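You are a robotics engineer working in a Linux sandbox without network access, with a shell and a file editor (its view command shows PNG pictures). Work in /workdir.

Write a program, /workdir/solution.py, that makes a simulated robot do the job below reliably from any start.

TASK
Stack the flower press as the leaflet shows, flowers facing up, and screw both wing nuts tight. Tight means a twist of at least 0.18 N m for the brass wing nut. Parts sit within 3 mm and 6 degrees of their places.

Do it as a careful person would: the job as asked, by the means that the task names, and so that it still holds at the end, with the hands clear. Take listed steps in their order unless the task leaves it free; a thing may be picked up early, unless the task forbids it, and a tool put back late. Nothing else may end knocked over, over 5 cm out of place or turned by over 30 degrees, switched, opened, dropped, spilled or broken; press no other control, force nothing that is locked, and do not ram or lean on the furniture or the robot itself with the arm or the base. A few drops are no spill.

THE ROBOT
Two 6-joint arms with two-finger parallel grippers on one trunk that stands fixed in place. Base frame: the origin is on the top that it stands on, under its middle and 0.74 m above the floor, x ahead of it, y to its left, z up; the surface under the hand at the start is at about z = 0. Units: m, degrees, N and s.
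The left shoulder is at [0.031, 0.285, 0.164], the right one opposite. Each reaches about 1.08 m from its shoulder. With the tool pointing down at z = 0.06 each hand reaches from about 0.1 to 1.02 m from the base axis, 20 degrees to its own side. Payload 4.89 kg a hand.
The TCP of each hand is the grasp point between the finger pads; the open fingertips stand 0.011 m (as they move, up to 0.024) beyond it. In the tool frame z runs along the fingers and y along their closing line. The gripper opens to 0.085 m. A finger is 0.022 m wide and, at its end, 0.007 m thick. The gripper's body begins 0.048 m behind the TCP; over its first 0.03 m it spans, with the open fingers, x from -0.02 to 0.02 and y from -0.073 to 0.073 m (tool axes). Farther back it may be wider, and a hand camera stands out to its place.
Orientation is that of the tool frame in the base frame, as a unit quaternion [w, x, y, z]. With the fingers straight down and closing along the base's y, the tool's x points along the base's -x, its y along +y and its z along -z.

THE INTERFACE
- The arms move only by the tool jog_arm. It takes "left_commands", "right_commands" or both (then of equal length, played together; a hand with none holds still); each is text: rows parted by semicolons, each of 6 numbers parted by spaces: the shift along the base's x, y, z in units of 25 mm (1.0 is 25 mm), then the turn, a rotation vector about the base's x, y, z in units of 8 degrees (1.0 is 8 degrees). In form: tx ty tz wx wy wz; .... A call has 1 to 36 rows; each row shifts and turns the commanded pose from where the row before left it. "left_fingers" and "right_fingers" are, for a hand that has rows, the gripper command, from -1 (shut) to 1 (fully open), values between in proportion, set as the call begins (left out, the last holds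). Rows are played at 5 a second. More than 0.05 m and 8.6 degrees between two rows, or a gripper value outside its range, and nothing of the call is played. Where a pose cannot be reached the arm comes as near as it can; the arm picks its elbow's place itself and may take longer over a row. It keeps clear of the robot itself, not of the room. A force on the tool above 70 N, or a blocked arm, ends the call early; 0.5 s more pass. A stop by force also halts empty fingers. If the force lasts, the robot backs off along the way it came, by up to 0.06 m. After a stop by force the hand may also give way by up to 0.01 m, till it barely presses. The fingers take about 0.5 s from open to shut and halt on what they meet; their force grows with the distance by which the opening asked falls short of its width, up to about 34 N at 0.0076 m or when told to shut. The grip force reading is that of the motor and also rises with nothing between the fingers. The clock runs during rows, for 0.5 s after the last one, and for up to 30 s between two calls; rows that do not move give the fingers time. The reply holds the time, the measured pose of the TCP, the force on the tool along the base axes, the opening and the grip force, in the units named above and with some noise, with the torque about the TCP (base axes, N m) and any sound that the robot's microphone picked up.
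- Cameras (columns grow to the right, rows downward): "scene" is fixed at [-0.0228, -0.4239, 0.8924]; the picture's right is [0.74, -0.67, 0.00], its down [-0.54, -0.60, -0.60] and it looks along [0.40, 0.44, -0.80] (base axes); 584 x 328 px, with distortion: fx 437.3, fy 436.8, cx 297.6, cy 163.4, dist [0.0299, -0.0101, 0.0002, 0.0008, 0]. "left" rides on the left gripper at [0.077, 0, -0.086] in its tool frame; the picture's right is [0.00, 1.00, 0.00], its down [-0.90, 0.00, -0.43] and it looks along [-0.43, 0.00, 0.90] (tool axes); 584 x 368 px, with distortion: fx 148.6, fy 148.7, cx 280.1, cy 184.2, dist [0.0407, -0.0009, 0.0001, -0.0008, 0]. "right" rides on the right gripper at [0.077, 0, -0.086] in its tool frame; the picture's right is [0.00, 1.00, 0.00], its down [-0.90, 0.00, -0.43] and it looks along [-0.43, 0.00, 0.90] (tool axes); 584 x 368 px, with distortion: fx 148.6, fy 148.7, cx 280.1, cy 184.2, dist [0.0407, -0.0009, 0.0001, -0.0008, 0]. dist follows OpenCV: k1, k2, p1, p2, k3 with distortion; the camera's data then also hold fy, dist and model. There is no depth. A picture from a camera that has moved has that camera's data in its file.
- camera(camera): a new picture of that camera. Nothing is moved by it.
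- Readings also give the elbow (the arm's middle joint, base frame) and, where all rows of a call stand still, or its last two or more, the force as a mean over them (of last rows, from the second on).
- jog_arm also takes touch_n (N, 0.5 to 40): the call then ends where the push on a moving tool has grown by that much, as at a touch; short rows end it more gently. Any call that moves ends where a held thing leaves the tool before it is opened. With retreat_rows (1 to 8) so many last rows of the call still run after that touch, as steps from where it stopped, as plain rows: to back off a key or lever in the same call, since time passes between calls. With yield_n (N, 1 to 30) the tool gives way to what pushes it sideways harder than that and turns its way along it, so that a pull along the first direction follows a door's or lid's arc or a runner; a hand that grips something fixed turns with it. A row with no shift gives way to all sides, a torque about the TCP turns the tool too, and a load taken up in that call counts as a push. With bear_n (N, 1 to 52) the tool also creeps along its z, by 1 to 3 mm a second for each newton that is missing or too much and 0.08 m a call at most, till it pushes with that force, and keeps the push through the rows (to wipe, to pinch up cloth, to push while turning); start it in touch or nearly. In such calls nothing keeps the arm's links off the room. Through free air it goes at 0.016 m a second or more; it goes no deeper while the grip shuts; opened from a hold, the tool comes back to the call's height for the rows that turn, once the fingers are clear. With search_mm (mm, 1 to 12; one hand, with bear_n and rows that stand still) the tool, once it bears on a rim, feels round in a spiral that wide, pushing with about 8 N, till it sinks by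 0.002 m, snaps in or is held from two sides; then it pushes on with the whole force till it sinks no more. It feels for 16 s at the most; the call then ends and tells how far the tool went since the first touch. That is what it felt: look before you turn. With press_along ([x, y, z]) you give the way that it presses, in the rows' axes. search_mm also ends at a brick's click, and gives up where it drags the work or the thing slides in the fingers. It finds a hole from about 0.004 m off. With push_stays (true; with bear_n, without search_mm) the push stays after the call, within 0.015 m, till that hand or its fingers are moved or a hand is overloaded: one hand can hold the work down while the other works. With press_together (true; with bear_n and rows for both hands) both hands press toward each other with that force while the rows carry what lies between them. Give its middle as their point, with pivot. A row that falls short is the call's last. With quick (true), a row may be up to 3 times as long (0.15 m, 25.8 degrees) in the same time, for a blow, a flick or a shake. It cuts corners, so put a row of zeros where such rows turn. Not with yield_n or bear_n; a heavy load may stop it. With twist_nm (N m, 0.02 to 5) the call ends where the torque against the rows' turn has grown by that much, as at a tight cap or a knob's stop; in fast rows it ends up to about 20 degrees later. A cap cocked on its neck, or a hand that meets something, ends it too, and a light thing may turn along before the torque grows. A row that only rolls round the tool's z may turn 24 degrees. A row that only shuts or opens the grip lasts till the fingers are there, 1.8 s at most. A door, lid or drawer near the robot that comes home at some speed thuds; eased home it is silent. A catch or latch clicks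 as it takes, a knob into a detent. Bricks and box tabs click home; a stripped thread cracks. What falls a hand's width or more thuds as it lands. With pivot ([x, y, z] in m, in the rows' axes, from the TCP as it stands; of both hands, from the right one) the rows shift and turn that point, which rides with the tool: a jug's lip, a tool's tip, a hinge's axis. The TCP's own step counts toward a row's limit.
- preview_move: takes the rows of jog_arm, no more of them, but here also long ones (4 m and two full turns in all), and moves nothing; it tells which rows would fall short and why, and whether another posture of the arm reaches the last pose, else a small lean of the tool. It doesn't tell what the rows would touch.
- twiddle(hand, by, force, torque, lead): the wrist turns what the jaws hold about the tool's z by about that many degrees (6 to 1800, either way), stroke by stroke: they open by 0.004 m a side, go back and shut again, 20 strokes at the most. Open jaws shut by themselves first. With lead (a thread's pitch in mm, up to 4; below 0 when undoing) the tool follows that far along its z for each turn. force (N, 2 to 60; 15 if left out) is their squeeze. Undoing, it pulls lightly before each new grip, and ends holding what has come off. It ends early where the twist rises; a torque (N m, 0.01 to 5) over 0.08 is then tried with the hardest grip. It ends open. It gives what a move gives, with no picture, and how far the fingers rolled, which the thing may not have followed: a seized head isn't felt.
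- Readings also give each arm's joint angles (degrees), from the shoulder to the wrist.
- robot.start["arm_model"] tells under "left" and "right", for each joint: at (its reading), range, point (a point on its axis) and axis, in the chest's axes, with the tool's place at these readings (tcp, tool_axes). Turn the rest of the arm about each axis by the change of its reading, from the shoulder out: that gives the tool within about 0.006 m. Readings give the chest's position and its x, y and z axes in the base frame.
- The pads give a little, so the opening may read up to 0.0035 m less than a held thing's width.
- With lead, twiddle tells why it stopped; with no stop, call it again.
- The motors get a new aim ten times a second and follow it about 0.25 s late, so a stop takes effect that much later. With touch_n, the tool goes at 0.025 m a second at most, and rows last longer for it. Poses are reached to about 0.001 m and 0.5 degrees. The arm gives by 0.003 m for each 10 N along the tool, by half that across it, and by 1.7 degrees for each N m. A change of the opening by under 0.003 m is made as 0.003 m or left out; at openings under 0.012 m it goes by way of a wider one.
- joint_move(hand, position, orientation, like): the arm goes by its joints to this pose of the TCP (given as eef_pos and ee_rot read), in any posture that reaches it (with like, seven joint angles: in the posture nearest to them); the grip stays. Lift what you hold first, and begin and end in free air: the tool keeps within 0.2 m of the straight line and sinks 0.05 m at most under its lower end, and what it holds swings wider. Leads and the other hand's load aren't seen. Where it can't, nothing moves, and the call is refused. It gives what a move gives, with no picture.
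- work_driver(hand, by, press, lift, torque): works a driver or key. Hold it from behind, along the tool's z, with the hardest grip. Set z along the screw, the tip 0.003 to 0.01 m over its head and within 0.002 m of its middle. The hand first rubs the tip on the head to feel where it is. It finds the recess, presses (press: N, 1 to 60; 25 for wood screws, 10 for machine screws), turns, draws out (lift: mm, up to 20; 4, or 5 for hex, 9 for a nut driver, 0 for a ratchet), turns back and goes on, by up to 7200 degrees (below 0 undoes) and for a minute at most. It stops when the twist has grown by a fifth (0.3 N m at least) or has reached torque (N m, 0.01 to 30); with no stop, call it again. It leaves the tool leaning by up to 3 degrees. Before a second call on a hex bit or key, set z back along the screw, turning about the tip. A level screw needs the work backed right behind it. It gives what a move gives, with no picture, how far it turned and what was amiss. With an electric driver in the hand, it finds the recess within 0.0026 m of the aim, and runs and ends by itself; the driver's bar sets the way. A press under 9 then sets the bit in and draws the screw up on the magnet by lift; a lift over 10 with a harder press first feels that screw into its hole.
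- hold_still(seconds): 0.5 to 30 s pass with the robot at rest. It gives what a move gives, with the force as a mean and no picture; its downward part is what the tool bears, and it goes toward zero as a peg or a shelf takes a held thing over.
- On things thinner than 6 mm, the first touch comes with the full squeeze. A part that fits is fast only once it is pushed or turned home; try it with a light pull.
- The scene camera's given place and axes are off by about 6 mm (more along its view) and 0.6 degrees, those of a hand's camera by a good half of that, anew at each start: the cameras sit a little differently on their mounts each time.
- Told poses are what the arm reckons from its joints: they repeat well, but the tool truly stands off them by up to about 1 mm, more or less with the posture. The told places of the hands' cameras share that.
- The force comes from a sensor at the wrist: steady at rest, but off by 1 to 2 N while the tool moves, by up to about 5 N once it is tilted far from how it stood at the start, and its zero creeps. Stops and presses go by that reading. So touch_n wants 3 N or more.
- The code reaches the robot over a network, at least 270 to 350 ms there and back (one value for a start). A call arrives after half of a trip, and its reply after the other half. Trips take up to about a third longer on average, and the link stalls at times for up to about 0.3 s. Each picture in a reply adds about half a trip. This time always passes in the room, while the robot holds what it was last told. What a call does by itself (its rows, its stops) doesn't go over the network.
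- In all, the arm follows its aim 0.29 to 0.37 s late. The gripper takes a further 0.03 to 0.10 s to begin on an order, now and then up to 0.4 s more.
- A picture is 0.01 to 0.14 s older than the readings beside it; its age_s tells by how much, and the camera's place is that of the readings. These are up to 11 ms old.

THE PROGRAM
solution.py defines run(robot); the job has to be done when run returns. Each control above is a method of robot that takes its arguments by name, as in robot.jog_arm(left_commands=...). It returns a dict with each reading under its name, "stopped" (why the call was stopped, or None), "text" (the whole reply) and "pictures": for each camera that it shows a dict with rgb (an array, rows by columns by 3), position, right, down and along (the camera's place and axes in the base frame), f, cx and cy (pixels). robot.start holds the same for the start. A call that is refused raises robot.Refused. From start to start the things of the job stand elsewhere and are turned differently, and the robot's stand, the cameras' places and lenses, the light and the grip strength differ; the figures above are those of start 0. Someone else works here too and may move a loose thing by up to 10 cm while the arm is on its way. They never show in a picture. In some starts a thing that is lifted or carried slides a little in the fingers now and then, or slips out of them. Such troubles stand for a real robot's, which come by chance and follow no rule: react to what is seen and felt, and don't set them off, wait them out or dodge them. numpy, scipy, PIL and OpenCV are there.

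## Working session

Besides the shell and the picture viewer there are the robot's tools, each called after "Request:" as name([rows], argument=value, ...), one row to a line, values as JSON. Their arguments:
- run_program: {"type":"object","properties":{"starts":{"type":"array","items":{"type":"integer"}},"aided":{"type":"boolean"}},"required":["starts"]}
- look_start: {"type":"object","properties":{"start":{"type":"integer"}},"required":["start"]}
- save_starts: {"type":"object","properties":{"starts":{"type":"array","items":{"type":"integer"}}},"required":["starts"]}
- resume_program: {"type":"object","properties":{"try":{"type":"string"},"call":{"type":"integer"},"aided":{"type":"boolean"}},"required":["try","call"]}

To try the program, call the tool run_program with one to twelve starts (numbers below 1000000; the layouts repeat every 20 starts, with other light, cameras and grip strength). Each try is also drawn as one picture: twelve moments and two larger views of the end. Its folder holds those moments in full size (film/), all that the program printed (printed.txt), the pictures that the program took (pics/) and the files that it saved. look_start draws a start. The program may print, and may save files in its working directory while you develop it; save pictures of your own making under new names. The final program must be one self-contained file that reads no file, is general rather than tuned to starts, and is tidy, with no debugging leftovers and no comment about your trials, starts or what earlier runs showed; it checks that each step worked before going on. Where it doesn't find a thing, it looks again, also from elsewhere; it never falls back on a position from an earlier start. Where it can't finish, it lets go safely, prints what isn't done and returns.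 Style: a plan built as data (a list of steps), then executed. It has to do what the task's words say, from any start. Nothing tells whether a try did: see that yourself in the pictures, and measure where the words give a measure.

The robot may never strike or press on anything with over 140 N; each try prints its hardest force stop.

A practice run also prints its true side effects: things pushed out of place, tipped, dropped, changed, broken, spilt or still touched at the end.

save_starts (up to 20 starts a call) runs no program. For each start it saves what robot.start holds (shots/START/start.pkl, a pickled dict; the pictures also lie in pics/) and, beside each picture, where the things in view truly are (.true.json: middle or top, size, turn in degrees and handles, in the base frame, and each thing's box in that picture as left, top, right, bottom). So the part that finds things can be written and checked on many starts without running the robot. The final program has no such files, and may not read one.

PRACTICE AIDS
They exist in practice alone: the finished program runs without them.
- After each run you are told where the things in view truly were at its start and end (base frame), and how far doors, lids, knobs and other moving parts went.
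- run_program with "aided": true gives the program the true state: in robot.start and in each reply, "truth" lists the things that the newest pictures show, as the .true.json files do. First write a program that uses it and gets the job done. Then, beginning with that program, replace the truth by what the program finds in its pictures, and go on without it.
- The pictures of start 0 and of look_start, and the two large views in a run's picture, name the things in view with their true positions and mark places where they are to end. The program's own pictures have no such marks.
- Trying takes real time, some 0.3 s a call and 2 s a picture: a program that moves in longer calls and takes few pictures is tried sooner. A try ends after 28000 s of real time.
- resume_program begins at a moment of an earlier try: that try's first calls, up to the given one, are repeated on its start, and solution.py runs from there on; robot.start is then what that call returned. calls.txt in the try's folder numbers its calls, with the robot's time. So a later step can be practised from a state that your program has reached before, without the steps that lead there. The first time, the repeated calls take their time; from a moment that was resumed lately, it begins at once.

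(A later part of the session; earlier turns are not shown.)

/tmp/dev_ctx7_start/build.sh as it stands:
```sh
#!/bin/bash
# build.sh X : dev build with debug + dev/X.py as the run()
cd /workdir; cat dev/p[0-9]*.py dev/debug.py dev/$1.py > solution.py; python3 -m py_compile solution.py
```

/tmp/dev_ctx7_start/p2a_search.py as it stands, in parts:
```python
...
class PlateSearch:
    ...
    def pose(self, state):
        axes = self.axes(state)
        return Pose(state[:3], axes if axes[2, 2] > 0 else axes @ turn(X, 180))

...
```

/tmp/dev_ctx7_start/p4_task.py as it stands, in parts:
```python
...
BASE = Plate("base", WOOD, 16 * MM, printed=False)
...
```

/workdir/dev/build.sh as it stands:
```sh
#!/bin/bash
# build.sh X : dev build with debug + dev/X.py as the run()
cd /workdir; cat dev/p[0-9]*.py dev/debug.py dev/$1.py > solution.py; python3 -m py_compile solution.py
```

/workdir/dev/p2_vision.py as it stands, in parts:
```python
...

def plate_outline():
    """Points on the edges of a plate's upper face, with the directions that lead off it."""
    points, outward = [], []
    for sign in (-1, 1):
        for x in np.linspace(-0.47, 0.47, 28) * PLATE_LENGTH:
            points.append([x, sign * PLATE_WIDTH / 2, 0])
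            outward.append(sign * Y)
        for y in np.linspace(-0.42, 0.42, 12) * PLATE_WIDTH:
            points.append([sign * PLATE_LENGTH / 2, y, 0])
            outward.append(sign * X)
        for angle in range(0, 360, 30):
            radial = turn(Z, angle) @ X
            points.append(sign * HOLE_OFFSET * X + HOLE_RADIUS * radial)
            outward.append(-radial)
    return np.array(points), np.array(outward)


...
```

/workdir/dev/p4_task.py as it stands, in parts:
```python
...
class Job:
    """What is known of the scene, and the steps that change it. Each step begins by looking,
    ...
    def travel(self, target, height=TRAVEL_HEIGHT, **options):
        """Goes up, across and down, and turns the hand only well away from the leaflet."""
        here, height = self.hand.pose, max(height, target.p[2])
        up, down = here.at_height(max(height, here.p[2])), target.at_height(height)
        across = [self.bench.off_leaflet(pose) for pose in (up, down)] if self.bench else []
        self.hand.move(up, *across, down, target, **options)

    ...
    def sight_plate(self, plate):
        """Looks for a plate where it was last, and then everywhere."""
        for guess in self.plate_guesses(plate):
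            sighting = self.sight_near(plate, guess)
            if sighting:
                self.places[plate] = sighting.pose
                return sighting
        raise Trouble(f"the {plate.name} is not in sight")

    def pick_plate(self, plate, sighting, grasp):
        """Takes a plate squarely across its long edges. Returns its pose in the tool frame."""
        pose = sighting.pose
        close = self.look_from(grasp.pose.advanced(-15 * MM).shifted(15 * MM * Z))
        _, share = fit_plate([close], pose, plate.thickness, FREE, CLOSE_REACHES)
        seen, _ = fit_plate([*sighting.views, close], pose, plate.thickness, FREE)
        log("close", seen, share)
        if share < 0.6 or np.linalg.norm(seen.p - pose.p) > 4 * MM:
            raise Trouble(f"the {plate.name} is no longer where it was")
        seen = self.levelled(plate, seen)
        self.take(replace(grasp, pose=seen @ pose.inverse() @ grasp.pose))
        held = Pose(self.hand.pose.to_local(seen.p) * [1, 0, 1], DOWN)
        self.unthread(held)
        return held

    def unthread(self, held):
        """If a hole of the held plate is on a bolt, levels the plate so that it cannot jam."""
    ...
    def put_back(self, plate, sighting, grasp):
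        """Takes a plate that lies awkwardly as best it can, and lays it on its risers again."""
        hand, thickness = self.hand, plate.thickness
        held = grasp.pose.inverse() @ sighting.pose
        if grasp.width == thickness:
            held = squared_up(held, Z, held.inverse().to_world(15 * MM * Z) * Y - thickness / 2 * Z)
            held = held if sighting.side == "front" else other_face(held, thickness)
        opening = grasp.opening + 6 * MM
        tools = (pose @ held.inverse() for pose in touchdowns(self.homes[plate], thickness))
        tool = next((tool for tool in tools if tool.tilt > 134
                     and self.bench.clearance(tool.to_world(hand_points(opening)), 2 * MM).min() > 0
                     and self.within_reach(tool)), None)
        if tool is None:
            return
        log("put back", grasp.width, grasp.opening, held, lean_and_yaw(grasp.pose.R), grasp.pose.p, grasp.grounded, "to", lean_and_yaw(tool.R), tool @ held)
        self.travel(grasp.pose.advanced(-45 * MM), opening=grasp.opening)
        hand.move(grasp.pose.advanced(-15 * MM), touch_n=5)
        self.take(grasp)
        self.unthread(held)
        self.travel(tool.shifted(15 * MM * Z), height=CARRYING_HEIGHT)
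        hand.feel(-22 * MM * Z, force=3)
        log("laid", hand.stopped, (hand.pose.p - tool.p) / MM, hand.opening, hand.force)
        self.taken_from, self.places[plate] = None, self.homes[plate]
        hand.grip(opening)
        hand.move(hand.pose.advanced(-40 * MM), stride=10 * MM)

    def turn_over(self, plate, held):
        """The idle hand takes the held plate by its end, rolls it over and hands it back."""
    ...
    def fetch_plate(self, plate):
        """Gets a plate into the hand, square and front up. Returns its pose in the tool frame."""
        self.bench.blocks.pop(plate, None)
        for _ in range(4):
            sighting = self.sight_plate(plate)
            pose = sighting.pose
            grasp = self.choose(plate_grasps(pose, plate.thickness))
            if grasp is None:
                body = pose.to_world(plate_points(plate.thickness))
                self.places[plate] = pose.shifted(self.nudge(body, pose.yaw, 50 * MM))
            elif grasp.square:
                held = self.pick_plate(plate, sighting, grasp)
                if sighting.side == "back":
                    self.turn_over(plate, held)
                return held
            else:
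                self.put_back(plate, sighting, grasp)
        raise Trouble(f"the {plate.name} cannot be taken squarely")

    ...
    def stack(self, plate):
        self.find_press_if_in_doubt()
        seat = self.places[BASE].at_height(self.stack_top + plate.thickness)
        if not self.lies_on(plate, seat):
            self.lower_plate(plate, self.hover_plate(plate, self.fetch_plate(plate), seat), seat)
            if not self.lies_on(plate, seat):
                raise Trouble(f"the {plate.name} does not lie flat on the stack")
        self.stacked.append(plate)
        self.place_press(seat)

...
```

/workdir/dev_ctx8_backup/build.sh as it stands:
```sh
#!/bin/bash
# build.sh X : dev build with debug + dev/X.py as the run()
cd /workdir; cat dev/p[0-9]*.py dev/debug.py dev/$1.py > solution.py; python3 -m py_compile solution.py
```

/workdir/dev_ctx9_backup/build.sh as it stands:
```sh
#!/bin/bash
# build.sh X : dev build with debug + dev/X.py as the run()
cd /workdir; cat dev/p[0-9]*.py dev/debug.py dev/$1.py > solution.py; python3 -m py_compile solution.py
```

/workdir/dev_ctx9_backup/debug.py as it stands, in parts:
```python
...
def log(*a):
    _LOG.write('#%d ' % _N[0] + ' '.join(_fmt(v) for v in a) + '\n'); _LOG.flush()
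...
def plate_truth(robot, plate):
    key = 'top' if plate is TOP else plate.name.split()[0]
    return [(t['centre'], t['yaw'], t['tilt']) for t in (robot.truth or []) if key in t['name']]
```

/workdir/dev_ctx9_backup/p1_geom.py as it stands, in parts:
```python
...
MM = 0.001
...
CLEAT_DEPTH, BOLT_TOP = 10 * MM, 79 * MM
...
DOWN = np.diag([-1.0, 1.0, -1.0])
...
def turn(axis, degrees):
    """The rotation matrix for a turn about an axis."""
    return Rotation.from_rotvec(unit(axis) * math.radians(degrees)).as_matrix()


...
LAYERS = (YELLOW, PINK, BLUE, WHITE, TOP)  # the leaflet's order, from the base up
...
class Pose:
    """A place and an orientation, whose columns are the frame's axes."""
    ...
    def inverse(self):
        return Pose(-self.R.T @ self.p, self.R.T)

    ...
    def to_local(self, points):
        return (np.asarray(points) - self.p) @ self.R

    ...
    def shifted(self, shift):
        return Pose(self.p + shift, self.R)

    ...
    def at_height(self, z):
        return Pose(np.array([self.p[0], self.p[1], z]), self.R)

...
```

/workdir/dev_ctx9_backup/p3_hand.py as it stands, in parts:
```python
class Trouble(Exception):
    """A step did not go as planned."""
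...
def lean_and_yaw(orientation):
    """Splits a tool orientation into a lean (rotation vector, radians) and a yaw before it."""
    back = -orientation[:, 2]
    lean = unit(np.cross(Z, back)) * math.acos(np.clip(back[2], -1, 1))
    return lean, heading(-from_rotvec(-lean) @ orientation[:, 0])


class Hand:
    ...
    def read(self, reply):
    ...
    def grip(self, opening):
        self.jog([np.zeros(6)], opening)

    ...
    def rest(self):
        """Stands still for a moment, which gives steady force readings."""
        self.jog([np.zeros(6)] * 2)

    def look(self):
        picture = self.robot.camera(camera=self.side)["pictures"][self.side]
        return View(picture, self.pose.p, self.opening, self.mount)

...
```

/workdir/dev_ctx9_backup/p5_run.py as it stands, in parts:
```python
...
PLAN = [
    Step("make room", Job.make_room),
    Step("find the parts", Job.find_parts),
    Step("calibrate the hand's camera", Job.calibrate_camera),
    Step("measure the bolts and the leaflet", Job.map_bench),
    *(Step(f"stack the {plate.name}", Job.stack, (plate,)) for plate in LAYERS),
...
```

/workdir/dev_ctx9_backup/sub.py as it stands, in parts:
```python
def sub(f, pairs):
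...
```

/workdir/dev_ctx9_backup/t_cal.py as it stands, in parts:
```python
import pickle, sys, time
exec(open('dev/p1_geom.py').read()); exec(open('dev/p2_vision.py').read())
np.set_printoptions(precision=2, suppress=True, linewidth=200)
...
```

View /workdir/v/a.png

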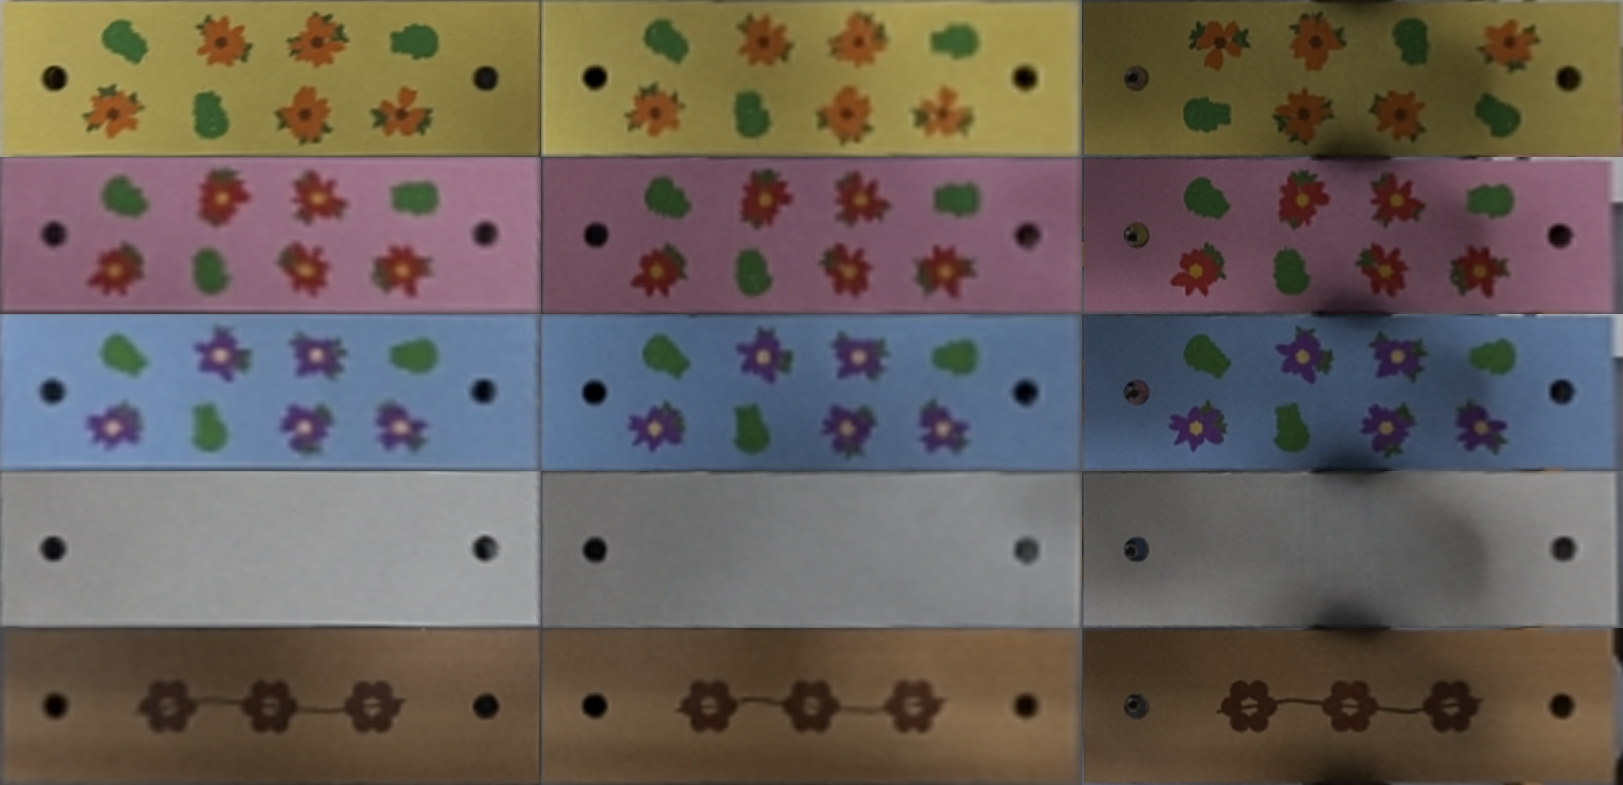

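View /workdir/v/b.png

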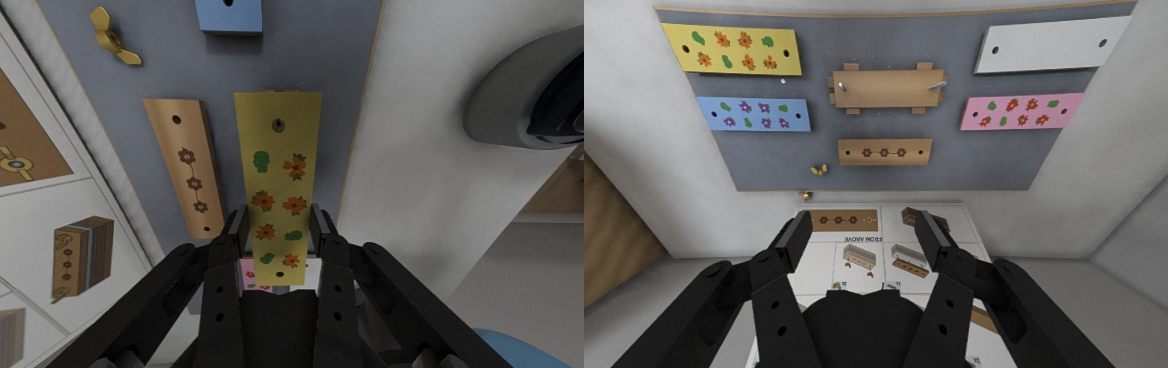

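```bash
cd /workdir && cat dev/x10.py dev/debug.py dev/full.py dev/sub.py
```

```text
_hover = Job.hover_plate; _drops = {}; _rng = []
def _r(self):
    if not _rng: _rng.append(np.random.default_rng(int(abs(self.hand.mount[0]) * 1e9)))
    return _rng[0]
def _hover2(self, plate, held, seat):
    rng = _r(self)
    if plate not in _drops: _drops[plate] = int(rng.random() < 0.7)
    if _drops[plate]:
        _drops[plate] -= 1
        home = self.homes[plate].p
        f = rng.uniform(0.55, 0.98)
        pose = seat.at_height(BOLT_TOP + plate.thickness + 20 * MM)
        pose = pose.shifted((home - seat.p) * [1, 1, 0] * (1 - f)) @ held.inverse()
        self.travel(pose, height=pose.p[2])
        self.taken_from = None
        self.hand.grip(62 * MM); self.hand.rest(); self.hand.look()
        log("DROP", plate.name, f, plate_truth(self.hand.robot, plate), self.places[BASE].p)
        raise Trouble("test drop")
    return _hover(self, plate, held, seat)
Job.hover_plate = _hover2
_set_down = Job.set_down
def _set_down2(self, held, axes, place):
    rng, key = _r(self), len(self.turned)
    if key not in _drops: _drops[key] = int(rng.random() < 0.7)
    if _drops[key]:
        _drops[key] -= 1
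        f = rng.uniform(0.2, 1.0)
        p = self.hand.pose.p * (1 - f) + place * f
        self.travel(downward(*p[:2], 0.15, lean_and_yaw(axes)[1]))
        self.taken_from = None
        self.hand.grip(62 * MM); self.hand.rest(); self.hand.hold = self.hand.robot.hold_still(seconds=2); self.hand.look()
        log("DROP nut", f, nut_truth(self.hand.robot), self.places[BASE].p)
        raise Trouble("test drop")
    return _set_down(self, held, axes, place)
Job.set_down = _set_down2
import pickle as _pickle, sys as _sys
_LOG = open('dev_log.txt', 'w'); _VIEWS = open('views.pkl', 'wb'); _N = [0, 0]
def _fmt(a):
    if isinstance(a, np.ndarray): return '[' + ' '.join('%.4f' % v if abs(v) < 1 else '%.2f' % v for v in a.ravel()) + ']'
    if isinstance(a, (float, np.floating)): return '%.4g' % a
    if isinstance(a, Pose): return 'P(%s yaw %.1f tilt %.1f)' % (_fmt(a.p), a.yaw, a.tilt)
    if isinstance(a, (list, tuple)): return '(' + ' '.join(_fmt(v) for v in a) + ')'
    return str(a)
def log(*a):
    _LOG.write('#%d ' % _N[0] + ' '.join(_fmt(v) for v in a) + '\n'); _LOG.flush()
class _Spy:
    def __init__(s, r): s._r = r; s.clock = 0; s.start = r.start; s.truth = r.start.get('truth')
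    def __getattr__(s, n):
        f = getattr(s._r, n)
        if not callable(f) or isinstance(f, type): return f
        def g(**k):
            _N[0] += 1
            r = f(**k)
            if 'truth' in r: s.truth = r['truth']
            if r.get('stopped') and 'as much as was asked' not in r['stopped']: log('  STOP', n, r['stopped'][:250])
            extra = [l for l in r['text'].split('\n') if not l.startswith(('left', 'right', 'chest', 'clock', 'taken', 'stopped', 'truth', 'every row', 'stops so far', 'head pan'))]
            if extra and n != 'preview_move': log('  TEXT', n, ' | '.join(extra)[:400])
            s.clock = r.get('clock', getattr(s, 'clock', 0))
            return r
        return g
_look = Hand.look
def _look2(self):
    v = _look(self)
    d = dict(v.__dict__); d['rgb'] = v.rgb.astype(np.uint8); d['tool'] = (v.tool.p, v.tool.R); d['mount'] = v.mount.copy()
    d['call'] = _N[0]; d['by'] = _sys._getframe(1).f_code.co_name + '<' + _sys._getframe(2).f_code.co_name; d['truth'] = getattr(self.robot, 'truth', None)
    _pickle.dump(d, _VIEWS); _VIEWS.flush()
    return v
Hand.look = _look2
def nut_truth(robot): return [(t['centre'], t['yaw'], t['tilt']) for t in (robot.truth or []) if 'nut' in t['name']]
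def resumed(robot, mount, bolts, top):
    robot = _Spy(robot)
    if 'arm_model' not in robot.start:
        robot.start = dict(robot.start, arm_model={'left': {'point': [[0.06, 0.42, 0]]}, 'right': {'point': [[0.06, -0.42, 0]]}})
    j = Job(robot); j.hand.mount[:] = np.array(mount) / 1000
    j.bolts = [np.array([*b, BOLT_TOP]) for b in bolts]; j.stack_top = top
    j.places[BASE] = flat_pose(*np.mean(j.bolts, axis=0)[:2], 0.027, heading(j.bolts[1] - j.bolts[0]))
    return robot, j
def nutinfo(p):
    return 'c %s axis head %.0f tilt %.1f roll %.1f span %.0f low %.1f' % (np.round(p.to_world(9.4*MM*Z)*1000, 1), heading(p.R[:,2]), p.tilt, math.degrees(math.asin(p.R[2,0])), p.yaw, p.to_world(NUT_POINTS)[:,2].min()*1000)

def _save_state(job, name):
    d = {k: v for k, v in job.__dict__.items() if k not in ('hand', 'idle', 'overview', 'tried')}
    def enc(o):
        if isinstance(o, Pose): return 'Pose(np.array(%r), np.array(%r))' % (o.p.round(6).tolist(), o.R.round(8).tolist())
        if isinstance(o, np.ndarray): return 'np.array(%r)' % o.round(7).tolist()
        if isinstance(o, Plate): return {BASE: 'BASE', YELLOW: 'YELLOW', PINK: 'PINK', BLUE: 'BLUE', WHITE: 'WHITE', TOP: 'TOP'}[o]
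        if isinstance(o, Bench): return '_bench(%s)' % enc(o.__dict__)
        if isinstance(o, dict): return '{' + ','.join(enc(k) + ':' + enc(v) for k, v in o.items()) + '}'
        if isinstance(o, tuple): return '(' + ''.join(enc(v) + ',' for v in o) + ')'
        if isinstance(o, list): return '[' + ','.join(enc(v) for v in o) + ']'
        if isinstance(o, np.floating): return repr(float(o))
        return repr(o)
    with open('states.txt', 'a') as f: f.write('%d\t%s\t%s\t%s\n' % (_N[0], name, enc(job.hand.mount), enc(d)))
def _bench(d):
    b = Bench.__new__(Bench); b.__dict__.update(d); return b
_succeeds = succeeds
def succeeds(robot, name, action, *a):
    if a and isinstance(a[0], Job):
        a[0].hand.rest(); _save_state(a[0], name)
    return _succeeds(robot, name, action, *a)
_run = run
def run(robot): _run(_Spy(robot))
def _resume(robot, call, name, mount, d):
    robot = _Spy(robot); _N[0] = call
    j = Job(robot); j.hand.mount[:] = mount; j.__dict__.update(d)
    j.homes = j.homes or dict(j.places)
    k = [s.name for s in PLAN].index(name)
    print([s.name for s in execute(robot, j, PLAN[k:])])
def plate_truth(robot, plate):
    key = 'top' if plate is TOP else plate.name.split()[0]
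    return [(t['centre'], t['yaw'], t['tilt']) for t in (robot.truth or []) if key in t['name']]

def sub(f, pairs):
    f='/workdir/dev/'+f
    s=open(f).read()
    for a,b in pairs:
        if isinstance(a,tuple):
            assert s.count(a[0])==1,(f,a,s.count(a[0]))
            i=s.index(a[0]); k=s.index(a[1],i) if a[1] else len(s); s=s[:i]+b+s[k:]
        else:
            assert s.count(a)==1,(f,a,s.count(a)); s=s.replace(a,b)
    open(f,'w').write(s)
```

```bash
cd /workdir && cp -r dev dev_026_backup && python3 - <<'E'
exec(open('dev/sub.py').read())
sub('p2_vision.py', [('''def plate_outline():
''', '''def same_way(pose, other):
    """A plate's pose, turned end for end if that points it more nearly like another pose."""
    return pose if pose.R[:, 0] @ other.R[:, 0] > 0 else pose @ Pose(np.zeros(3), turn(Z, 180))


def plate_outline():
''')])
sub('p4_task.py', [
('''        """Looks for a plate where it was last, and then everywhere."""
''', '''        """Looks for a plate where it was last, and then everywhere. Its ends are alike, so it
        is taken to have turned as little as may be."""
'''),
('''                self.places[plate] = sighting.pose
''', '''                self.places[plate] = sighting.pose = same_way(sighting.pose, self.places[plate])
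'''),
('''        held = Pose(self.hand.pose.to_local(seen.p) * [1, 0, 1], DOWN)
        self.unthread(held)
''', '''        held = self.hand.pose.inverse() @ seen
        held = same_way(Pose(held.p * [1, 0, 1], DOWN), held)
        self.unthread(held)
'''),
('''        self.taken_from, self.places[plate] = None, self.homes[plate]
''', '''        self.taken_from, self.places[plate] = None, same_way(self.homes[plate], tool @ held)
'''),
('''                    self.turn_over(plate, held)
''', '''                    self.turn_over(plate, Pose(held.p, DOWN))
'''),
('''        seat = self.places[BASE].at_height(self.stack_top + plate.thickness)
''', '''        seat = self.places[BASE].at_height(self.stack_top + plate.thickness)
        seat = same_way(seat, self.homes[plate])
'''),
])
E
diff -r dev dev_026_backup | grep -v '^Only'; cat dev/p2a_search.py
```

```text
diff -r dev/p2_vision.py dev_026_backup/p2_vision.py
83,87d82
< def same_way(pose, other):
<     """A plate's pose, turned end for end if that points it more nearly like another pose."""
<     return pose if pose.R[:, 0] @ other.R[:, 0] > 0 else pose @ Pose(np.zeros(3), turn(Z, 180))
< 
< 
diff -r dev/p4_task.py dev_026_backup/p4_task.py
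299,300c299
<         """Looks for a plate where it was last, and then everywhere. Its ends are alike, so it
<         is taken to have turned as little as may be."""
---
>         """Looks for a plate where it was last, and then everywhere."""
304c303
<                 self.places[plate] = sighting.pose = same_way(sighting.pose, self.places[plate])
---
>                 self.places[plate] = sighting.pose
319,320c318
<         held = self.hand.pose.inverse() @ seen
<         held = same_way(Pose(held.p * [1, 0, 1], DOWN), held)
---
>         held = Pose(self.hand.pose.to_local(seen.p) * [1, 0, 1], DOWN)
357c355
<         self.taken_from, self.places[plate] = None, same_way(self.homes[plate], tool @ held)
---
>         self.taken_from, self.places[plate] = None, self.homes[plate]
405c403
<                     self.turn_over(plate, Pose(held.p, DOWN))
---
>                     self.turn_over(plate, held)
458d455
<         seat = same_way(seat, self.homes[plate])


def plate_probes():
    """Points on a plate's face and in four rows a little way off its sides, and for the latter
    the directions that lead off it."""
    steps = np.linspace(-1, 1, 7)
    face = [[85 * x, y, 0, 0, 0, 0] for x in steps for y in (-23, -12, 12, 23)]
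    flanks = [[80 * x, side * 32, 0, 0, side, 0] for side in (-1, 1) for x in steps]
    ends = [[side * 97, 20 * y, 0, side, 0, 0] for side in (-1, 1) for y in steps]
    return np.hsplit(np.array(face + flanks + ends) * MM, 2)


PROBES, OFF_PLATE = plate_probes()


class PlateSearch:
    """Seeks a plate that may lie tilted in any way, as a patch of a tint in several views.
    A state is the middle of its upper face, then its yaw, pitch and roll in degrees."""

    def __init__(self, views, plate, colour, bench):
        self.views, self.plate, self.colour, self.bench = views, plate, colour, bench
        self.evidence = []
        for view in views:
            likeness, doubt = self.likeness(view), self.doubt(view)
            in_favour, weight = likeness * (1 - doubt), 1 - likeness * doubt
            self.evidence.append(np.float32(np.dstack([in_favour, weight])))
        self.random = np.random.default_rng(0)

    def likeness(self, view):
        """How much each pixel looks like the plate. A white one is warmer than the bluish board,
        and brighter unless it is shaded."""
        rgb = cv2.blur(view.balanced(), (3, 3))
        distance = tint_distance(rgb, self.colour)
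        if self.colour != WHITE.tint:
            return np.exp(-(distance / (0.06 + 0.25 * np.linalg.norm(self.colour))) ** 4)
        spots = self.bench.board.to_world(np.mgrid[-0.14:0.14:15j, -0.32:0.32:30j, 0:1].T[0])
        tints = np.float32(tint(rgb))
        tints -= np.median(view.sample(view.project(spots), tints)[view.sees(spots)], axis=0)
        warmth, brightness = tints[..., 0] + tints[..., 1], tints[..., 2]
        likeness = np.clip(12 * warmth + 1.5 * brightness - 0.25, 0, 1) * (distance < 0.1)
        return cv2.morphologyEx(likeness, cv2.MORPH_OPEN, np.ones((3, 3)))

    def doubt(self, view):
        """Where the tint may be that of something else: the room and the leaflet, for white the
        table too, and for brown the kit's wood and card."""
        doubt, board = np.ones(view.rgb.shape[:2], np.uint8), self.bench.board
        if self.colour == WHITE.tint:
            view.paint(doubt, 0, board, np.array(BOARD_SIZE) - 10 * MM)
        else:
            view.paint(doubt, 0, board @ Pose(-30 * MM * X), (0.4, 1.0))
        lowest_first = sorted(self.bench.blocks.items(), key=lambda item: item[1][0].p[2])
        for name, (pose, size) in lowest_first:
            if self.colour == BROWN and name not in ("board", self.plate):
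                view.paint(doubt, 1, pose, size, pose.p[2] - BOARD_TOP)
                view.paint(doubt, int(name not in (YELLOW, PINK, BLUE, WHITE)), pose, size)
        return doubt

    def contrast(self, places, axes):
        """For many poses, how much more the face looks like the plate than its surroundings do."""
        sums = np.array([0.05, 0.2])
        for view, evidence in zip(self.views, self.evidence):
            eyes = (view.camera().p - places)[:, None] @ axes
            flank_in_view = np.sum((eyes - PROBES) * OFF_PLATE, axis=-1, keepdims=True) > 0
            probes = PROBES - flank_in_view * self.plate.thickness * Z
            points = places[:, None] + probes @ axes.transpose(0, 2, 1)
            seen = np.clip(2 * unit(eyes)[..., 2], 0, 1) * view.sees(points)
            found = np.clip(view.sample(view.project(points), evidence), 0, 1)
            sums = sums + found * seen[..., None]
        face, around = np.split(sums[..., 0] / sums[..., 1], 2, axis=1)
        around = around.reshape(len(places), 4, -1).mean(axis=-1)
        return face.mean(axis=1) - (around.max(axis=1) + around.mean(axis=1)) / 2

    @staticmethod
    def axes(states):
        return Rotation.from_euler("ZYX", states[..., 3:], degrees=True).as_matrix()

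    def score(self, states):
        return self.contrast(states[:, :3], self.axes(states))

    def refined(self, state):
        """The best pose near a state: trials are drawn from the best ones of the round before."""
        spread = np.diag(np.square([15 * MM, 15 * MM, 15 * MM, 8, 12, 15]))
        for _ in range(14):
            trials = self.random.multivariate_normal(state, spread, 400)
            best = trials[np.argsort(-self.score(trials))[:40]]
            spread = 0.3 * spread + 0.7 * (best - state).T @ (best - state) / len(best)
            state = best.mean(axis=0)
        return Pose(state[:3], self.axes(state))

    def merit(self, pose):
        return self.contrast(pose.p[None], pose.R[None])[0]

    def anywhere(self):
        """Rough poses in the whole work area, each with its merit."""
        low, high = WORK_AREA
        states = self.random.uniform([*low, 15 * MM, -90, -20, -70], [*high, 80 * MM, 90, 20, 70],
                                     (30000, 6))
        scores = self.score(states)
        for _ in range(4):
            best = states[np.argmax(scores)]
            pose = self.refined(best)
            for place in (best, pose.p):
                scores[np.linalg.norm(states[:, :2] - place[:2], axis=1) < 60 * MM] = -1
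            log("   patch", pose, self.merit(pose))
            if self.merit(pose) > 0.3 and np.all((pose.p > [*low, 0]) & (pose.p < [*high, 0.12])):
                yield self.merit(pose), pose

    def near(self, guess):
        """Poses near a guess whose outline the views confirm, each with its merit."""
        for roll in (-65, -30, 0, 30, 65):
            rough = self.refined(np.array([*guess.p, guess.yaw, 0, roll]))
            for solid in {False, self.colour == BROWN} if self.merit(rough) > 0.2 else ():
                pose, share = fit_plate(self.views, rough, self.plate.thickness, FREE, solid=solid)
                log("   near", solid, pose, pose.R[:, 2], self.merit(pose), share)
                if self.merit(pose) > 0.3 and share > 0.6:
                    yield share + self.merit(pose) / 2, pose


def search(method, views, plate, bench, *arguments):
    """What a method of PlateSearch finds for either side of a plate, best first."""
    found = [item for colour in {plate.tint, BROWN}
             for item in method(PlateSearch(views, plate, colour, bench), *arguments)
             if not bench.on_leaflet(item[1])]
    return sorted(found, key=lambda item: -item[0])
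```

```bash
cd /workdir && cat > dev/x11.py <<'E'
_hover = Job.hover_plate; _drops = {}; _rng = []; _rev = set()
def _r(self):
    if not _rng: _rng.append(np.random.default_rng(int(abs(self.hand.mount[0]) * 1e9)))
    return _rng[0]
_map = Job.map_bench
def _map2(self):
    _map(self)
    rng = _r(self)
    for plate in LAYERS:
        if rng.random() < 0.55:
            _rev.add(plate); self.places[plate] = self.places[plate] @ Pose(np.zeros(3), turn(Z, 180))
    print("reversed:", [p.name for p in LAYERS if p in _rev])
def _hover2(self, plate, held, seat):
    rng = _r(self)
    if plate not in _drops: _drops[plate] = int(plate not in _rev and rng.random() < 0.8)
    if _drops[plate]:
        _drops[plate] -= 1
        home = self.homes[plate].p
        f = rng.uniform(0.55, 0.98)
        pose = seat.at_height(BOLT_TOP + plate.thickness + 20 * MM)
        pose = pose.shifted((home - seat.p) * [1, 1, 0] * (1 - f)) @ held.inverse()
        self.travel(pose, height=pose.p[2])
        self.taken_from = None
        self.hand.grip(62 * MM); self.hand.rest(); self.hand.look()
        log("DROP", plate.name, f, plate_truth(self.hand.robot, plate), self.places[BASE].p)
        raise Trouble("test drop")
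    log("HOVER", plate.name, lean_and_yaw((seat @ held.inverse()).R)[1])
    return _hover(self, plate, held, seat)
Job.hover_plate = _hover2
PLAN[3].action = _map2
PLAN[:] = [s for s in PLAN if 'nut' not in s.name]
E
dev/build.sh x11 && echo built
```

```text
built
```

Request:
run_program(starts=[120,121,122,123,124,125,126,127,128,129,130,131], aided=true)

```text
start 120: the program ran to its end; ended at 502 s after 264 calls; force stops 0; side effects: none; picture: runs/027_start120/film.png
truly, at the start (base frame, m): yellow blotter pad middle [0.22, -0.19, 0.025], turned -90.0 degrees; pink blotter pad middle [0.305, 0.27, 0.025], turned -90.0 degrees; blue blotter pad middle [0.305, -0.19, 0.025], turned -90.0 degrees; white cover pad middle [0.22, 0.27, 0.025], turned -90.0 degrees; flower press top middle [0.37, 0.04, 0.027], turned -90.0 degrees; brass wing nut middle [0.412, 0.2, 0.019], turned -132.0 degrees; brass wing nut middle [0.446, 0.119, 0.019], turned 101.0 degrees; flower press leaflet middle [0.595, 0.026, 0.133], turned -92.0 degrees; grey project board middle [0.32, 0.04, 0.011], turned -90.0 degrees; flower press base middle [0.265, 0.04, 0.045], turned -90.0 degrees
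truly, at the end (base frame, m): yellow blotter pad middle [0.265, 0.04, 0.031], turned 90.0 degrees; pink blotter pad middle [0.265, 0.041, 0.039], turned 90.0 degrees; blue blotter pad middle [0.265, 0.04, 0.047], turned -90.0 degrees; white cover pad middle [0.266, 0.041, 0.055], turned 90.0 degrees; flower press top middle [0.264, 0.04, 0.065], turned 90.0 degrees; brass wing nut middle [0.414, 0.202, 0.018], turned -132.0 degrees; brass wing nut middle [0.446, 0.121, 0.018], turned 101.0 degrees; flower press base middle [0.265, 0.04, 0.045], turned -90.0 degrees; grey project board middle [0.32, 0.04, 0.011], turned -90.0 degrees; flower press leaflet middle [0.595, 0.026, 0.133], turned -92.0 degrees
reversed: ['yellow pad', 'pink pad', 'white pad', 'wooden top']
stack the yellow pad: the part slipped out of the fingers
stack the pink pad: the part slipped out of the fingers
Done.

start 121: the program ran to its end; ended at 541 s after 278 calls; force stops 0; side effects: none; picture: runs/027_start121/film.png
truly, at the start (base frame, m): yellow blotter pad middle [0.22, -0.14, 0.025], turned -90.0 degrees; pink blotter pad middle [0.305, 0.32, 0.025], turned -90.0 degrees; blue blotter pad middle [0.305, -0.14, 0.025], turned -90.0 degrees; white cover pad middle [0.22, 0.32, 0.025], turned -90.0 degrees; flower press top middle [0.37, 0.09, 0.027], turned -90.0 degrees; brass wing nut middle [0.46, 0.146, 0.019], turned 72.0 degrees; brass wing nut middle [0.483, 0.031, 0.01], turned -129.0 degrees; flower press leaflet middle [0.601, 0.09, 0.133], turned -90.0 degrees; grey project board middle [0.32, 0.09, 0.011], turned -90.0 degrees; flower press base middle [0.265, 0.09, 0.045], turned -90.0 degrees
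truly, at the end (base frame, m): yellow blotter pad middle [0.265, 0.091, 0.031], turned 90.0 degrees; pink blotter pad middle [0.265, 0.09, 0.039], turned -90.0 degrees; blue blotter pad middle [0.265, 0.09, 0.047], turned 90.0 degrees; flower press top middle [0.265, 0.09, 0.065], turned 90.0 degrees; brass wing nut middle [0.459, 0.143, 0.018], turned 72.0 degrees; brass wing nut middle [0.483, 0.031, 0.01], turned -129.0 degrees; flower press base middle [0.265, 0.09, 0.045], turned -90.0 degrees; grey project board middle [0.32, 0.09, 0.011], turned -90.0 degrees; flower press leaflet middle [0.601, 0.09, 0.133], turned -90.0 degrees
reversed: ['yellow pad', 'blue pad', 'white pad', 'wooden top']
stack the pink pad: test drop
Done.

start 122: the program ran to its end; ended at 647 s after 331 calls; force stops 0; side effects: none; picture: runs/027_start122/film.png
truly, at the start (base frame, m): yellow blotter pad middle [0.27, -0.24, 0.025], turned -90.0 degrees; pink blotter pad middle [0.355, 0.22, 0.025], turned -90.0 degrees; blue blotter pad middle [0.355, -0.24, 0.025], turned -90.0 degrees; white cover pad middle [0.27, 0.22, 0.025], turned -90.0 degrees; flower press top middle [0.42, -0.01, 0.027], turned -90.0 degrees; brass wing nut middle [0.543, -0.132, 0.007], turned -97.0 degrees; brass wing nut middle [0.498, -0.101, 0.019], turned 108.0 degrees; flower press leaflet middle [0.651, -0.01, 0.133], turned -90.0 degrees; grey project board middle [0.37, -0.01, 0.011], turned -90.0 degrees; flower press base middle [0.315, -0.01, 0.045], turned -90.0 degrees
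truly, at the end (base frame, m): yellow blotter pad middle [0.315, -0.009, 0.031], turned 89.0 degrees; pink blotter pad middle [0.315, -0.009, 0.039], turned 89.0 degrees; blue blotter pad middle [0.316, -0.01, 0.047], turned -90.0 degrees; white cover pad middle [0.315, -0.009, 0.055], turned -91.0 degrees; flower press top middle [0.315, -0.01, 0.065], turned 90.0 degrees; brass wing nut middle [0.543, -0.132, 0.007], turned -97.0 degrees; brass wing nut middle [0.497, -0.099, 0.018], turned 108.0 degrees; flower press base middle [0.315, -0.01, 0.045], turned -90.0 degrees; grey project board middle [0.37, -0.01, 0.011], turned -90.0 degrees; flower press leaflet middle [0.651, -0.01, 0.133], turned -90.0 degrees
reversed: ['yellow pad', 'pink pad', 'wooden top']
stack the blue pad: test drop
stack the white pad: test drop
Done.

start 123: the program ran to its end; ended at 767 s after 369 calls; force stops 0; side effects: none; picture: runs/027_start123/film.png
truly, at the start (base frame, m): yellow blotter pad middle [0.22, -0.14, 0.025], turned -90.0 degrees; pink blotter pad middle [0.305, 0.32, 0.025], turned -90.0 degrees; blue blotter pad middle [0.305, -0.14, 0.025], turned -90.0 degrees; white cover pad middle [0.22, 0.32, 0.025], turned -90.0 degrees; flower press top middle [0.37, 0.09, 0.027], turned -90.0 degrees; brass wing nut middle [0.415, 0.213, 0.019], turned 130.0 degrees; brass wing nut middle [0.436, -0.039, 0.019], turned 1.0 degrees; flower press leaflet middle [0.582, 0.041, 0.133], turned -90.0 degrees; grey project board middle [0.32, 0.09, 0.011], turned -90.0 degrees; flower press base middle [0.265, 0.09, 0.045], turned -90.0 degrees
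truly, at the end (base frame, m): yellow blotter pad middle [0.264, 0.091, 0.031], turned -90.0 degrees; pink blotter pad middle [0.265, 0.091, 0.039], turned 90.0 degrees; blue blotter pad middle [0.265, 0.091, 0.047], turned -90.0 degrees; white cover pad middle [0.265, 0.09, 0.055], turned 90.0 degrees; flower press top middle [0.265, 0.09, 0.065], turned -90.0 degrees; brass wing nut middle [0.416, 0.211, 0.018], turned 130.0 degrees; brass wing nut middle [0.438, -0.039, 0.018], turned 1.0 degrees; flower press base middle [0.265, 0.09, 0.045], turned -90.0 degrees; grey project board middle [0.32, 0.09, 0.011], turned -90.0 degrees; flower press leaflet middle [0.582, 0.041, 0.133], turned -90.0 degrees
reversed: ['yellow pad', 'pink pad', 'blue pad', 'white pad']
stack the yellow pad: the part slipped out of the fingers
stack the blue pad: the part slipped out of the fingers
stack the blue pad: the fingers met something on their way down
stack the blue pad: the fingers met something on their way down
Done.

start 124: the program ran to its end; ended at 391 s after 207 calls; force stops 0; side effects: none; picture: runs/027_start124/film.png
truly, at the start (base frame, m): yellow blotter pad middle [0.22, -0.14, 0.025], turned -90.0 degrees; pink blotter pad middle [0.305, 0.32, 0.025], turned -90.0 degrees; blue blotter pad middle [0.305, -0.14, 0.025], turned -90.0 degrees; white cover pad middle [0.22, 0.32, 0.025], turned -90.0 degrees; flower press top middle [0.37, 0.09, 0.027], turned -90.0 degrees; brass wing nut middle [0.378, 0.311, 0.019], turned 64.0 degrees; brass wing nut middle [0.439, -0.047, 0.019], turned -86.0 degrees; flower press leaflet middle [0.594, 0.145, 0.133], turned -93.0 degrees; grey project board middle [0.32, 0.09, 0.011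], turned -90.0 degrees; flower press base middle [0.265, 0.09, 0.045], turned -90.0 degrees
truly, at the end (base frame, m): yellow blotter pad middle [0.266, 0.091, 0.031], turned 90.0 degrees; pink blotter pad middle [0.265, 0.091, 0.039], turned 90.0 degrees; blue blotter pad middle [0.265, 0.09, 0.047], turned 90.0 degrees; white cover pad middle [0.265, 0.09, 0.055], turned 90.0 degrees; flower press top middle [0.266, 0.091, 0.065], turned 90.0 degrees; brass wing nut middle [0.379, 0.313, 0.018], turned 64.0 degrees; brass wing nut middle [0.439, -0.049, 0.018], turned -86.0 degrees; flower press base middle [0.265, 0.09, 0.045], turned -90.0 degrees; grey project board middle [0.32, 0.09, 0.011], turned -90.0 degrees; flower press leaflet middle [0.594, 0.145, 0.133], turned -93.0 degrees
reversed: ['yellow pad', 'pink pad', 'blue pad', 'white pad', 'wooden top']
Done.

start 125: the program ran to its end; ended at 620 s after 325 calls; force stops 0; side effects: none; picture: runs/027_start125/film.png
truly, at the start (base frame, m): yellow blotter pad middle [0.22, -0.14, 0.025], turned -90.0 degrees; pink blotter pad middle [0.305, 0.32, 0.025], turned -90.0 degrees; blue blotter pad middle [0.305, -0.14, 0.025], turned -90.0 degrees; white cover pad middle [0.22, 0.32, 0.025], turned -90.0 degrees; flower press top middle [0.37, 0.09, 0.027], turned -90.0 degrees; brass wing nut middle [0.442, 0.279, 0.019], turned 165.0 degrees; brass wing nut middle [0.457, 0.162, 0.019], turned 39.0 degrees; flower press leaflet middle [0.603, 0.094, 0.133], turned -90.0 degrees
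truly, at the end (base frame, m): yellow blotter pad middle [0.265, 0.091, 0.031], turned -89.0 degrees; pink blotter pad middle [0.266, 0.091, 0.039], turned -90.0 degrees; blue blotter pad middle [0.265, 0.091, 0.047], turned -90.0 degrees; white cover pad middle [0.266, 0.091, 0.055], turned 90.0 degrees; flower press top middle [0.265, 0.091, 0.065], turned 90.0 degrees; brass wing nut middle [0.444, 0.278, 0.018], turned 165.0 degrees; brass wing nut middle [0.455, 0.161, 0.018], turned 38.0 degrees; flower press base middle [0.265, 0.09, 0.045], turned -90.0 degrees; grey project board middle [0.32, 0.09, 0.011], turned -90.0 degrees; flower press leaflet middle [0.603, 0.094, 0.133], turned -90.0 degrees
reversed: ['white pad', 'wooden top']
stack the pink pad: test drop
stack the blue pad: test drop
Done.

start 126: the program ran to its end; ended at 641 s after 344 calls; force stops 0; side effects: none; picture: runs/027_start126/film.png
truly, at the start (base frame, m): yellow blotter pad middle [0.22, -0.14, 0.025], turned -90.0 degrees; pink blotter pad middle [0.305, 0.32, 0.025], turned -90.0 degrees; blue blotter pad middle [0.305, -0.14, 0.025], turned -90.0 degrees; white cover pad middle [0.22, 0.32, 0.025], turned -90.0 degrees; flower press top middle [0.37, 0.09, 0.027], turned -90.0 degrees; brass wing nut middle [0.411, -0.047, 0.019], turned -76.0 degrees; brass wing nut middle [0.481, -0.094, 0.009], turned 15.0 degrees; flower press leaflet middle [0.601, 0.09, 0.133], turned -90.0 degrees; grey project board middle [0.32, 0.09, 0.011], turned -90.0 degrees; flower press base middle [0.265, 0.09, 0.045], turned -90.0 degrees
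truly, at the end (base frame, m): yellow blotter pad middle [0.264, 0.091, 0.031], turned 89.0 degrees; pink blotter pad middle [0.265, 0.089, 0.039], turned 89.0 degrees; blue blotter pad middle [0.265, 0.09, 0.047], turned -91.0 degrees; white cover pad middle [0.265, 0.09, 0.055], turned -90.0 degrees; flower press top middle [0.266, 0.091, 0.065], turned 90.0 degrees; brass wing nut middle [0.41, -0.044, 0.018], turned -76.0 degrees; brass wing nut middle [0.482, -0.094, 0.008], turned 15.0 degrees; flower press base middle [0.265, 0.09, 0.045], turned -90.0 degrees; grey project board middle [0.32, 0.09, 0.011], turned -90.0 degrees; flower press leaflet middle [0.601, 0.09, 0.133], turned -90.0 degrees
reversed: ['yellow pad', 'pink pad', 'wooden top']
stack the blue pad: test drop
stack the white pad: test drop
Done.

start 127: the program ran to its end; ended at 462 s after 244 calls; force stops 0; side effects: none; picture: runs/027_start127/film.png
truly, at the start (base frame, m): yellow blotter pad middle [0.22, -0.14, 0.025], turned -90.0 degrees; pink blotter pad middle [0.305, 0.32, 0.025], turned -90.0 degrees; blue blotter pad middle [0.305, -0.14, 0.025], turned -90.0 degrees; white cover pad middle [0.22, 0.32, 0.025], turned -90.0 degrees; flower press top middle [0.37, 0.09, 0.027], turned -90.0 degrees; brass wing nut middle [0.43, 0.082, 0.019], turned -38.0 degrees; brass wing nut middle [0.369, -0.107, 0.019], turned 43.0 degrees; flower press leaflet middle [0.594, 0.104, 0.133], turned -92.0 degrees; grey project board middle [0.32, 0.09, 0.011], turned -90.0 degrees; flower press base middle [0.265, 0.09, 0.045], turned -90.0 degrees
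truly, at the end (base frame, m): yellow blotter pad middle [0.265, 0.091, 0.031], turned 91.0 degrees; flower press top middle [0.265, 0.09, 0.065], turned -90.0 degrees; brass wing nut middle [0.428, 0.084, 0.018], turned -38.0 degrees; brass wing nut middle [0.367, -0.108, 0.018], turned 43.0 degrees; flower press base middle [0.265, 0.09, 0.045], turned -90.0 degrees; grey project board middle [0.32, 0.09, 0.011], turned -90.0 degrees; flower press leaflet middle [0.594, 0.104, 0.133], turned -92.0 degrees
reversed: ['yellow pad', 'pink pad', 'blue pad']
stack the wooden top: test drop
Done.

start 128: the program ran to its end; ended at 598 s after 317 calls; force stops 0; side effects: none; picture: runs/027_start128/film.png
truly, at the start (base frame, m): yellow blotter pad middle [0.22, -0.14, 0.025], turned -90.0 degrees; pink blotter pad middle [0.305, 0.32, 0.025], turned -90.0 degrees; blue blotter pad middle [0.305, -0.14, 0.025], turned -90.0 degrees; white cover pad middle [0.22, 0.32, 0.025], turned -90.0 degrees; flower press top middle [0.37, 0.09, 0.027], turned -90.0 degrees; brass wing nut middle [0.481, 0.254, 0.012], turned 139.0 degrees; brass wing nut middle [0.369, -0.046, 0.019], turned -115.0 degrees; flower press leaflet middle [0.601, 0.09, 0.133], turned -90.0 degrees; grey project board middle [0.32, 0.09, 0.011], turned -90.0 degrees; flower press base middle [0.265, 0.09, 0.045], turned -90.0 degrees
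truly, at the end (base frame, m): yellow blotter pad middle [0.265, 0.091, 0.031], turned 90.0 degrees; pink blotter pad middle [0.264, 0.091, 0.039], turned 90.0 degrees; blue blotter pad middle [0.265, 0.091, 0.047], turned -89.0 degrees; white cover pad middle [0.265, 0.091, 0.055], turned 90.0 degrees; flower press top middle [0.264, 0.09, 0.065], turned -90.0 degrees; brass wing nut middle [0.481, 0.254, 0.012], turned 138.0 degrees; brass wing nut middle [0.37, -0.044, 0.018], turned -118.0 degrees; flower press base middle [0.265, 0.09, 0.045], turned -90.0 degrees; grey project board middle [0.32, 0.09, 0.011], turned -90.0 degrees; flower press leaflet middle [0.601, 0.09, 0.133], turned -90.0 degrees
reversed: ['yellow pad', 'pink pad', 'white pad']
stack the blue pad: test drop
stack the wooden top: test drop
Done.

start 129: the program ran to its end; ended at 916 s after 493 calls; force stops 0; side effects: none; picture: runs/027_start129/film.png
truly, at the start (base frame, m): yellow blotter pad middle [0.22, -0.14, 0.025], turned -90.0 degrees; pink blotter pad middle [0.305, 0.32, 0.025], turned -90.0 degrees; blue blotter pad middle [0.305, -0.14, 0.025], turned -90.0 degrees; white cover pad middle [0.22, 0.32, 0.025], turned -90.0 degrees; flower press top middle [0.37, 0.09, 0.027], turned -90.0 degrees; brass wing nut middle [0.463, 0.27, 0.019], turned -114.0 degrees; brass wing nut middle [0.436, 0.019, 0.019], turned -59.0 degrees; flower press leaflet middle [0.602, 0.113, 0.133], turned -90.0 degrees; grey project board middle [0.32, 0.09, 0.011], turned -90.0 degrees; flower press base middle [0.265, 0.09, 0.045], turned -90.0 degrees
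truly, at the end (base frame, m): yellow blotter pad middle [0.264, 0.09, 0.031], turned -91.0 degrees; pink blotter pad middle [0.264, 0.088, 0.039], turned -89.0 degrees; blue blotter pad middle [0.264, 0.09, 0.047], turned 91.0 degrees; white cover pad middle [0.265, 0.09, 0.055], turned -91.0 degrees; flower press top middle [0.265, 0.091, 0.065], turned -90.0 degrees; brass wing nut middle [0.462, 0.268, 0.018], turned -113.0 degrees; brass wing nut middle [0.435, 0.021, 0.018], turned -59.0 degrees; flower press base middle [0.264, 0.089, 0.045], turned -90.0 degrees; grey project board middle [0.32, 0.09, 0.011], turned -90.0 degrees; flower press leaflet middle [0.602, 0.113, 0.133], turned -90.0 degrees
reversed: ['yellow pad', 'blue pad', 'white pad']
stack the yellow pad: the part slipped out of the fingers
stack the blue pad: the part slipped out of the fingers
stack the white pad: the part slipped out of the fingers
stack the white pad: the part slipped out of the fingers
stack the wooden top: test drop
stack the wooden top: the part slipped out of the fingers
stack the wooden top: the part slipped out of the fingers
Done.

start 130: the program ran to its end; ended at 794 s after 416 calls; force stops 0; side effects: none; picture: runs/027_start130/film.png
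truly, at the start (base frame, m): yellow blotter pad middle [0.27, -0.24, 0.025], turned -90.0 degrees; pink blotter pad middle [0.355, 0.22, 0.025], turned -90.0 degrees; blue blotter pad middle [0.355, -0.24, 0.025], turned -90.0 degrees; white cover pad middle [0.27, 0.22, 0.025], turned -90.0 degrees; flower press top middle [0.42, -0.01, 0.027], turned -90.0 degrees; brass wing nut middle [0.488, 0.048, 0.019], turned 22.0 degrees; brass wing nut middle [0.504, -0.192, 0.019], turned 11.0 degrees; flower press leaflet middle [0.651, -0.01, 0.133], turned -90.0 degrees; grey project board middle [0.37, -0.01, 0.011], turned -90.0 degrees; flower press base middle [0.315, -0.01, 0.045], turned -90.0 degrees
truly, at the end (base frame, m): yellow blotter pad middle [0.315, -0.011, 0.031], turned -90.0 degrees; pink blotter pad middle [0.315, -0.01, 0.039], turned -91.0 degrees; blue blotter pad middle [0.316, -0.009, 0.047], turned -90.0 degrees; white cover pad middle [0.315, -0.009, 0.055], turned 90.0 degrees; flower press top middle [0.315, -0.01, 0.065], turned -90.0 degrees; brass wing nut middle [0.486, 0.047, 0.018], turned 22.0 degrees; brass wing nut middle [0.501, -0.193, 0.018], turned 11.0 degrees; flower press base middle [0.315, -0.01, 0.045], turned -90.0 degrees; grey project board middle [0.37, -0.01, 0.011], turned -90.0 degrees; flower press leaflet middle [0.651, -0.01, 0.133], turned -90.0 degrees
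reversed: ['white pad']
stack the pink pad: test drop
stack the blue pad: test drop
stack the wooden top: test drop
Done.

start 131: the program ran to its end; ended at 546 s after 284 calls; force stops 0; side effects: none; picture: runs/027_start131/film.png
truly, at the start (base frame, m): yellow blotter pad middle [0.22, -0.14, 0.025], turned -90.0 degrees; pink blotter pad middle [0.305, 0.32, 0.025], turned -90.0 degrees; blue blotter pad middle [0.305, -0.14, 0.025], turned -90.0 degrees; white cover pad middle [0.22, 0.32, 0.025], turned -90.0 degrees; flower press top middle [0.37, 0.09, 0.027], turned -90.0 degrees; brass wing nut middle [0.456, 0.006, 0.019], turned -92.0 degrees; brass wing nut middle [0.451, -0.07, 0.019], turned -141.0 degrees; flower press leaflet middle [0.601, 0.09, 0.133], turned -90.0 degrees; grey project board middle [0.32, 0.09, 0.011], turned -90.0 degrees; flower press base middle [0.265, 0.09, 0.045], turned -90.0 degrees
truly, at the end (base frame, m): pink blotter pad middle [0.264, 0.09, 0.039], turned 89.0 degrees; blue blotter pad middle [0.265, 0.091, 0.047], turned -90.0 degrees; white cover pad middle [0.265, 0.09, 0.055], turned 90.0 degrees; flower press top middle [0.265, 0.09, 0.065], turned 90.0 degrees; brass wing nut middle [0.456, 0.008, 0.018], turned -92.0 degrees; brass wing nut middle [0.453, -0.069, 0.018], turned -141.0 degrees; flower press base middle [0.265, 0.09, 0.045], turned -90.0 degrees; grey project board middle [0.32, 0.09, 0.011], turned -90.0 degrees; flower press leaflet middle [0.601, 0.09, 0.133], turned -90.0 degrees
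reversed: ['pink pad', 'white pad', 'wooden top']
stack the blue pad: test drop
stack the blue pad: the part slipped out of the fingers
Done.
```

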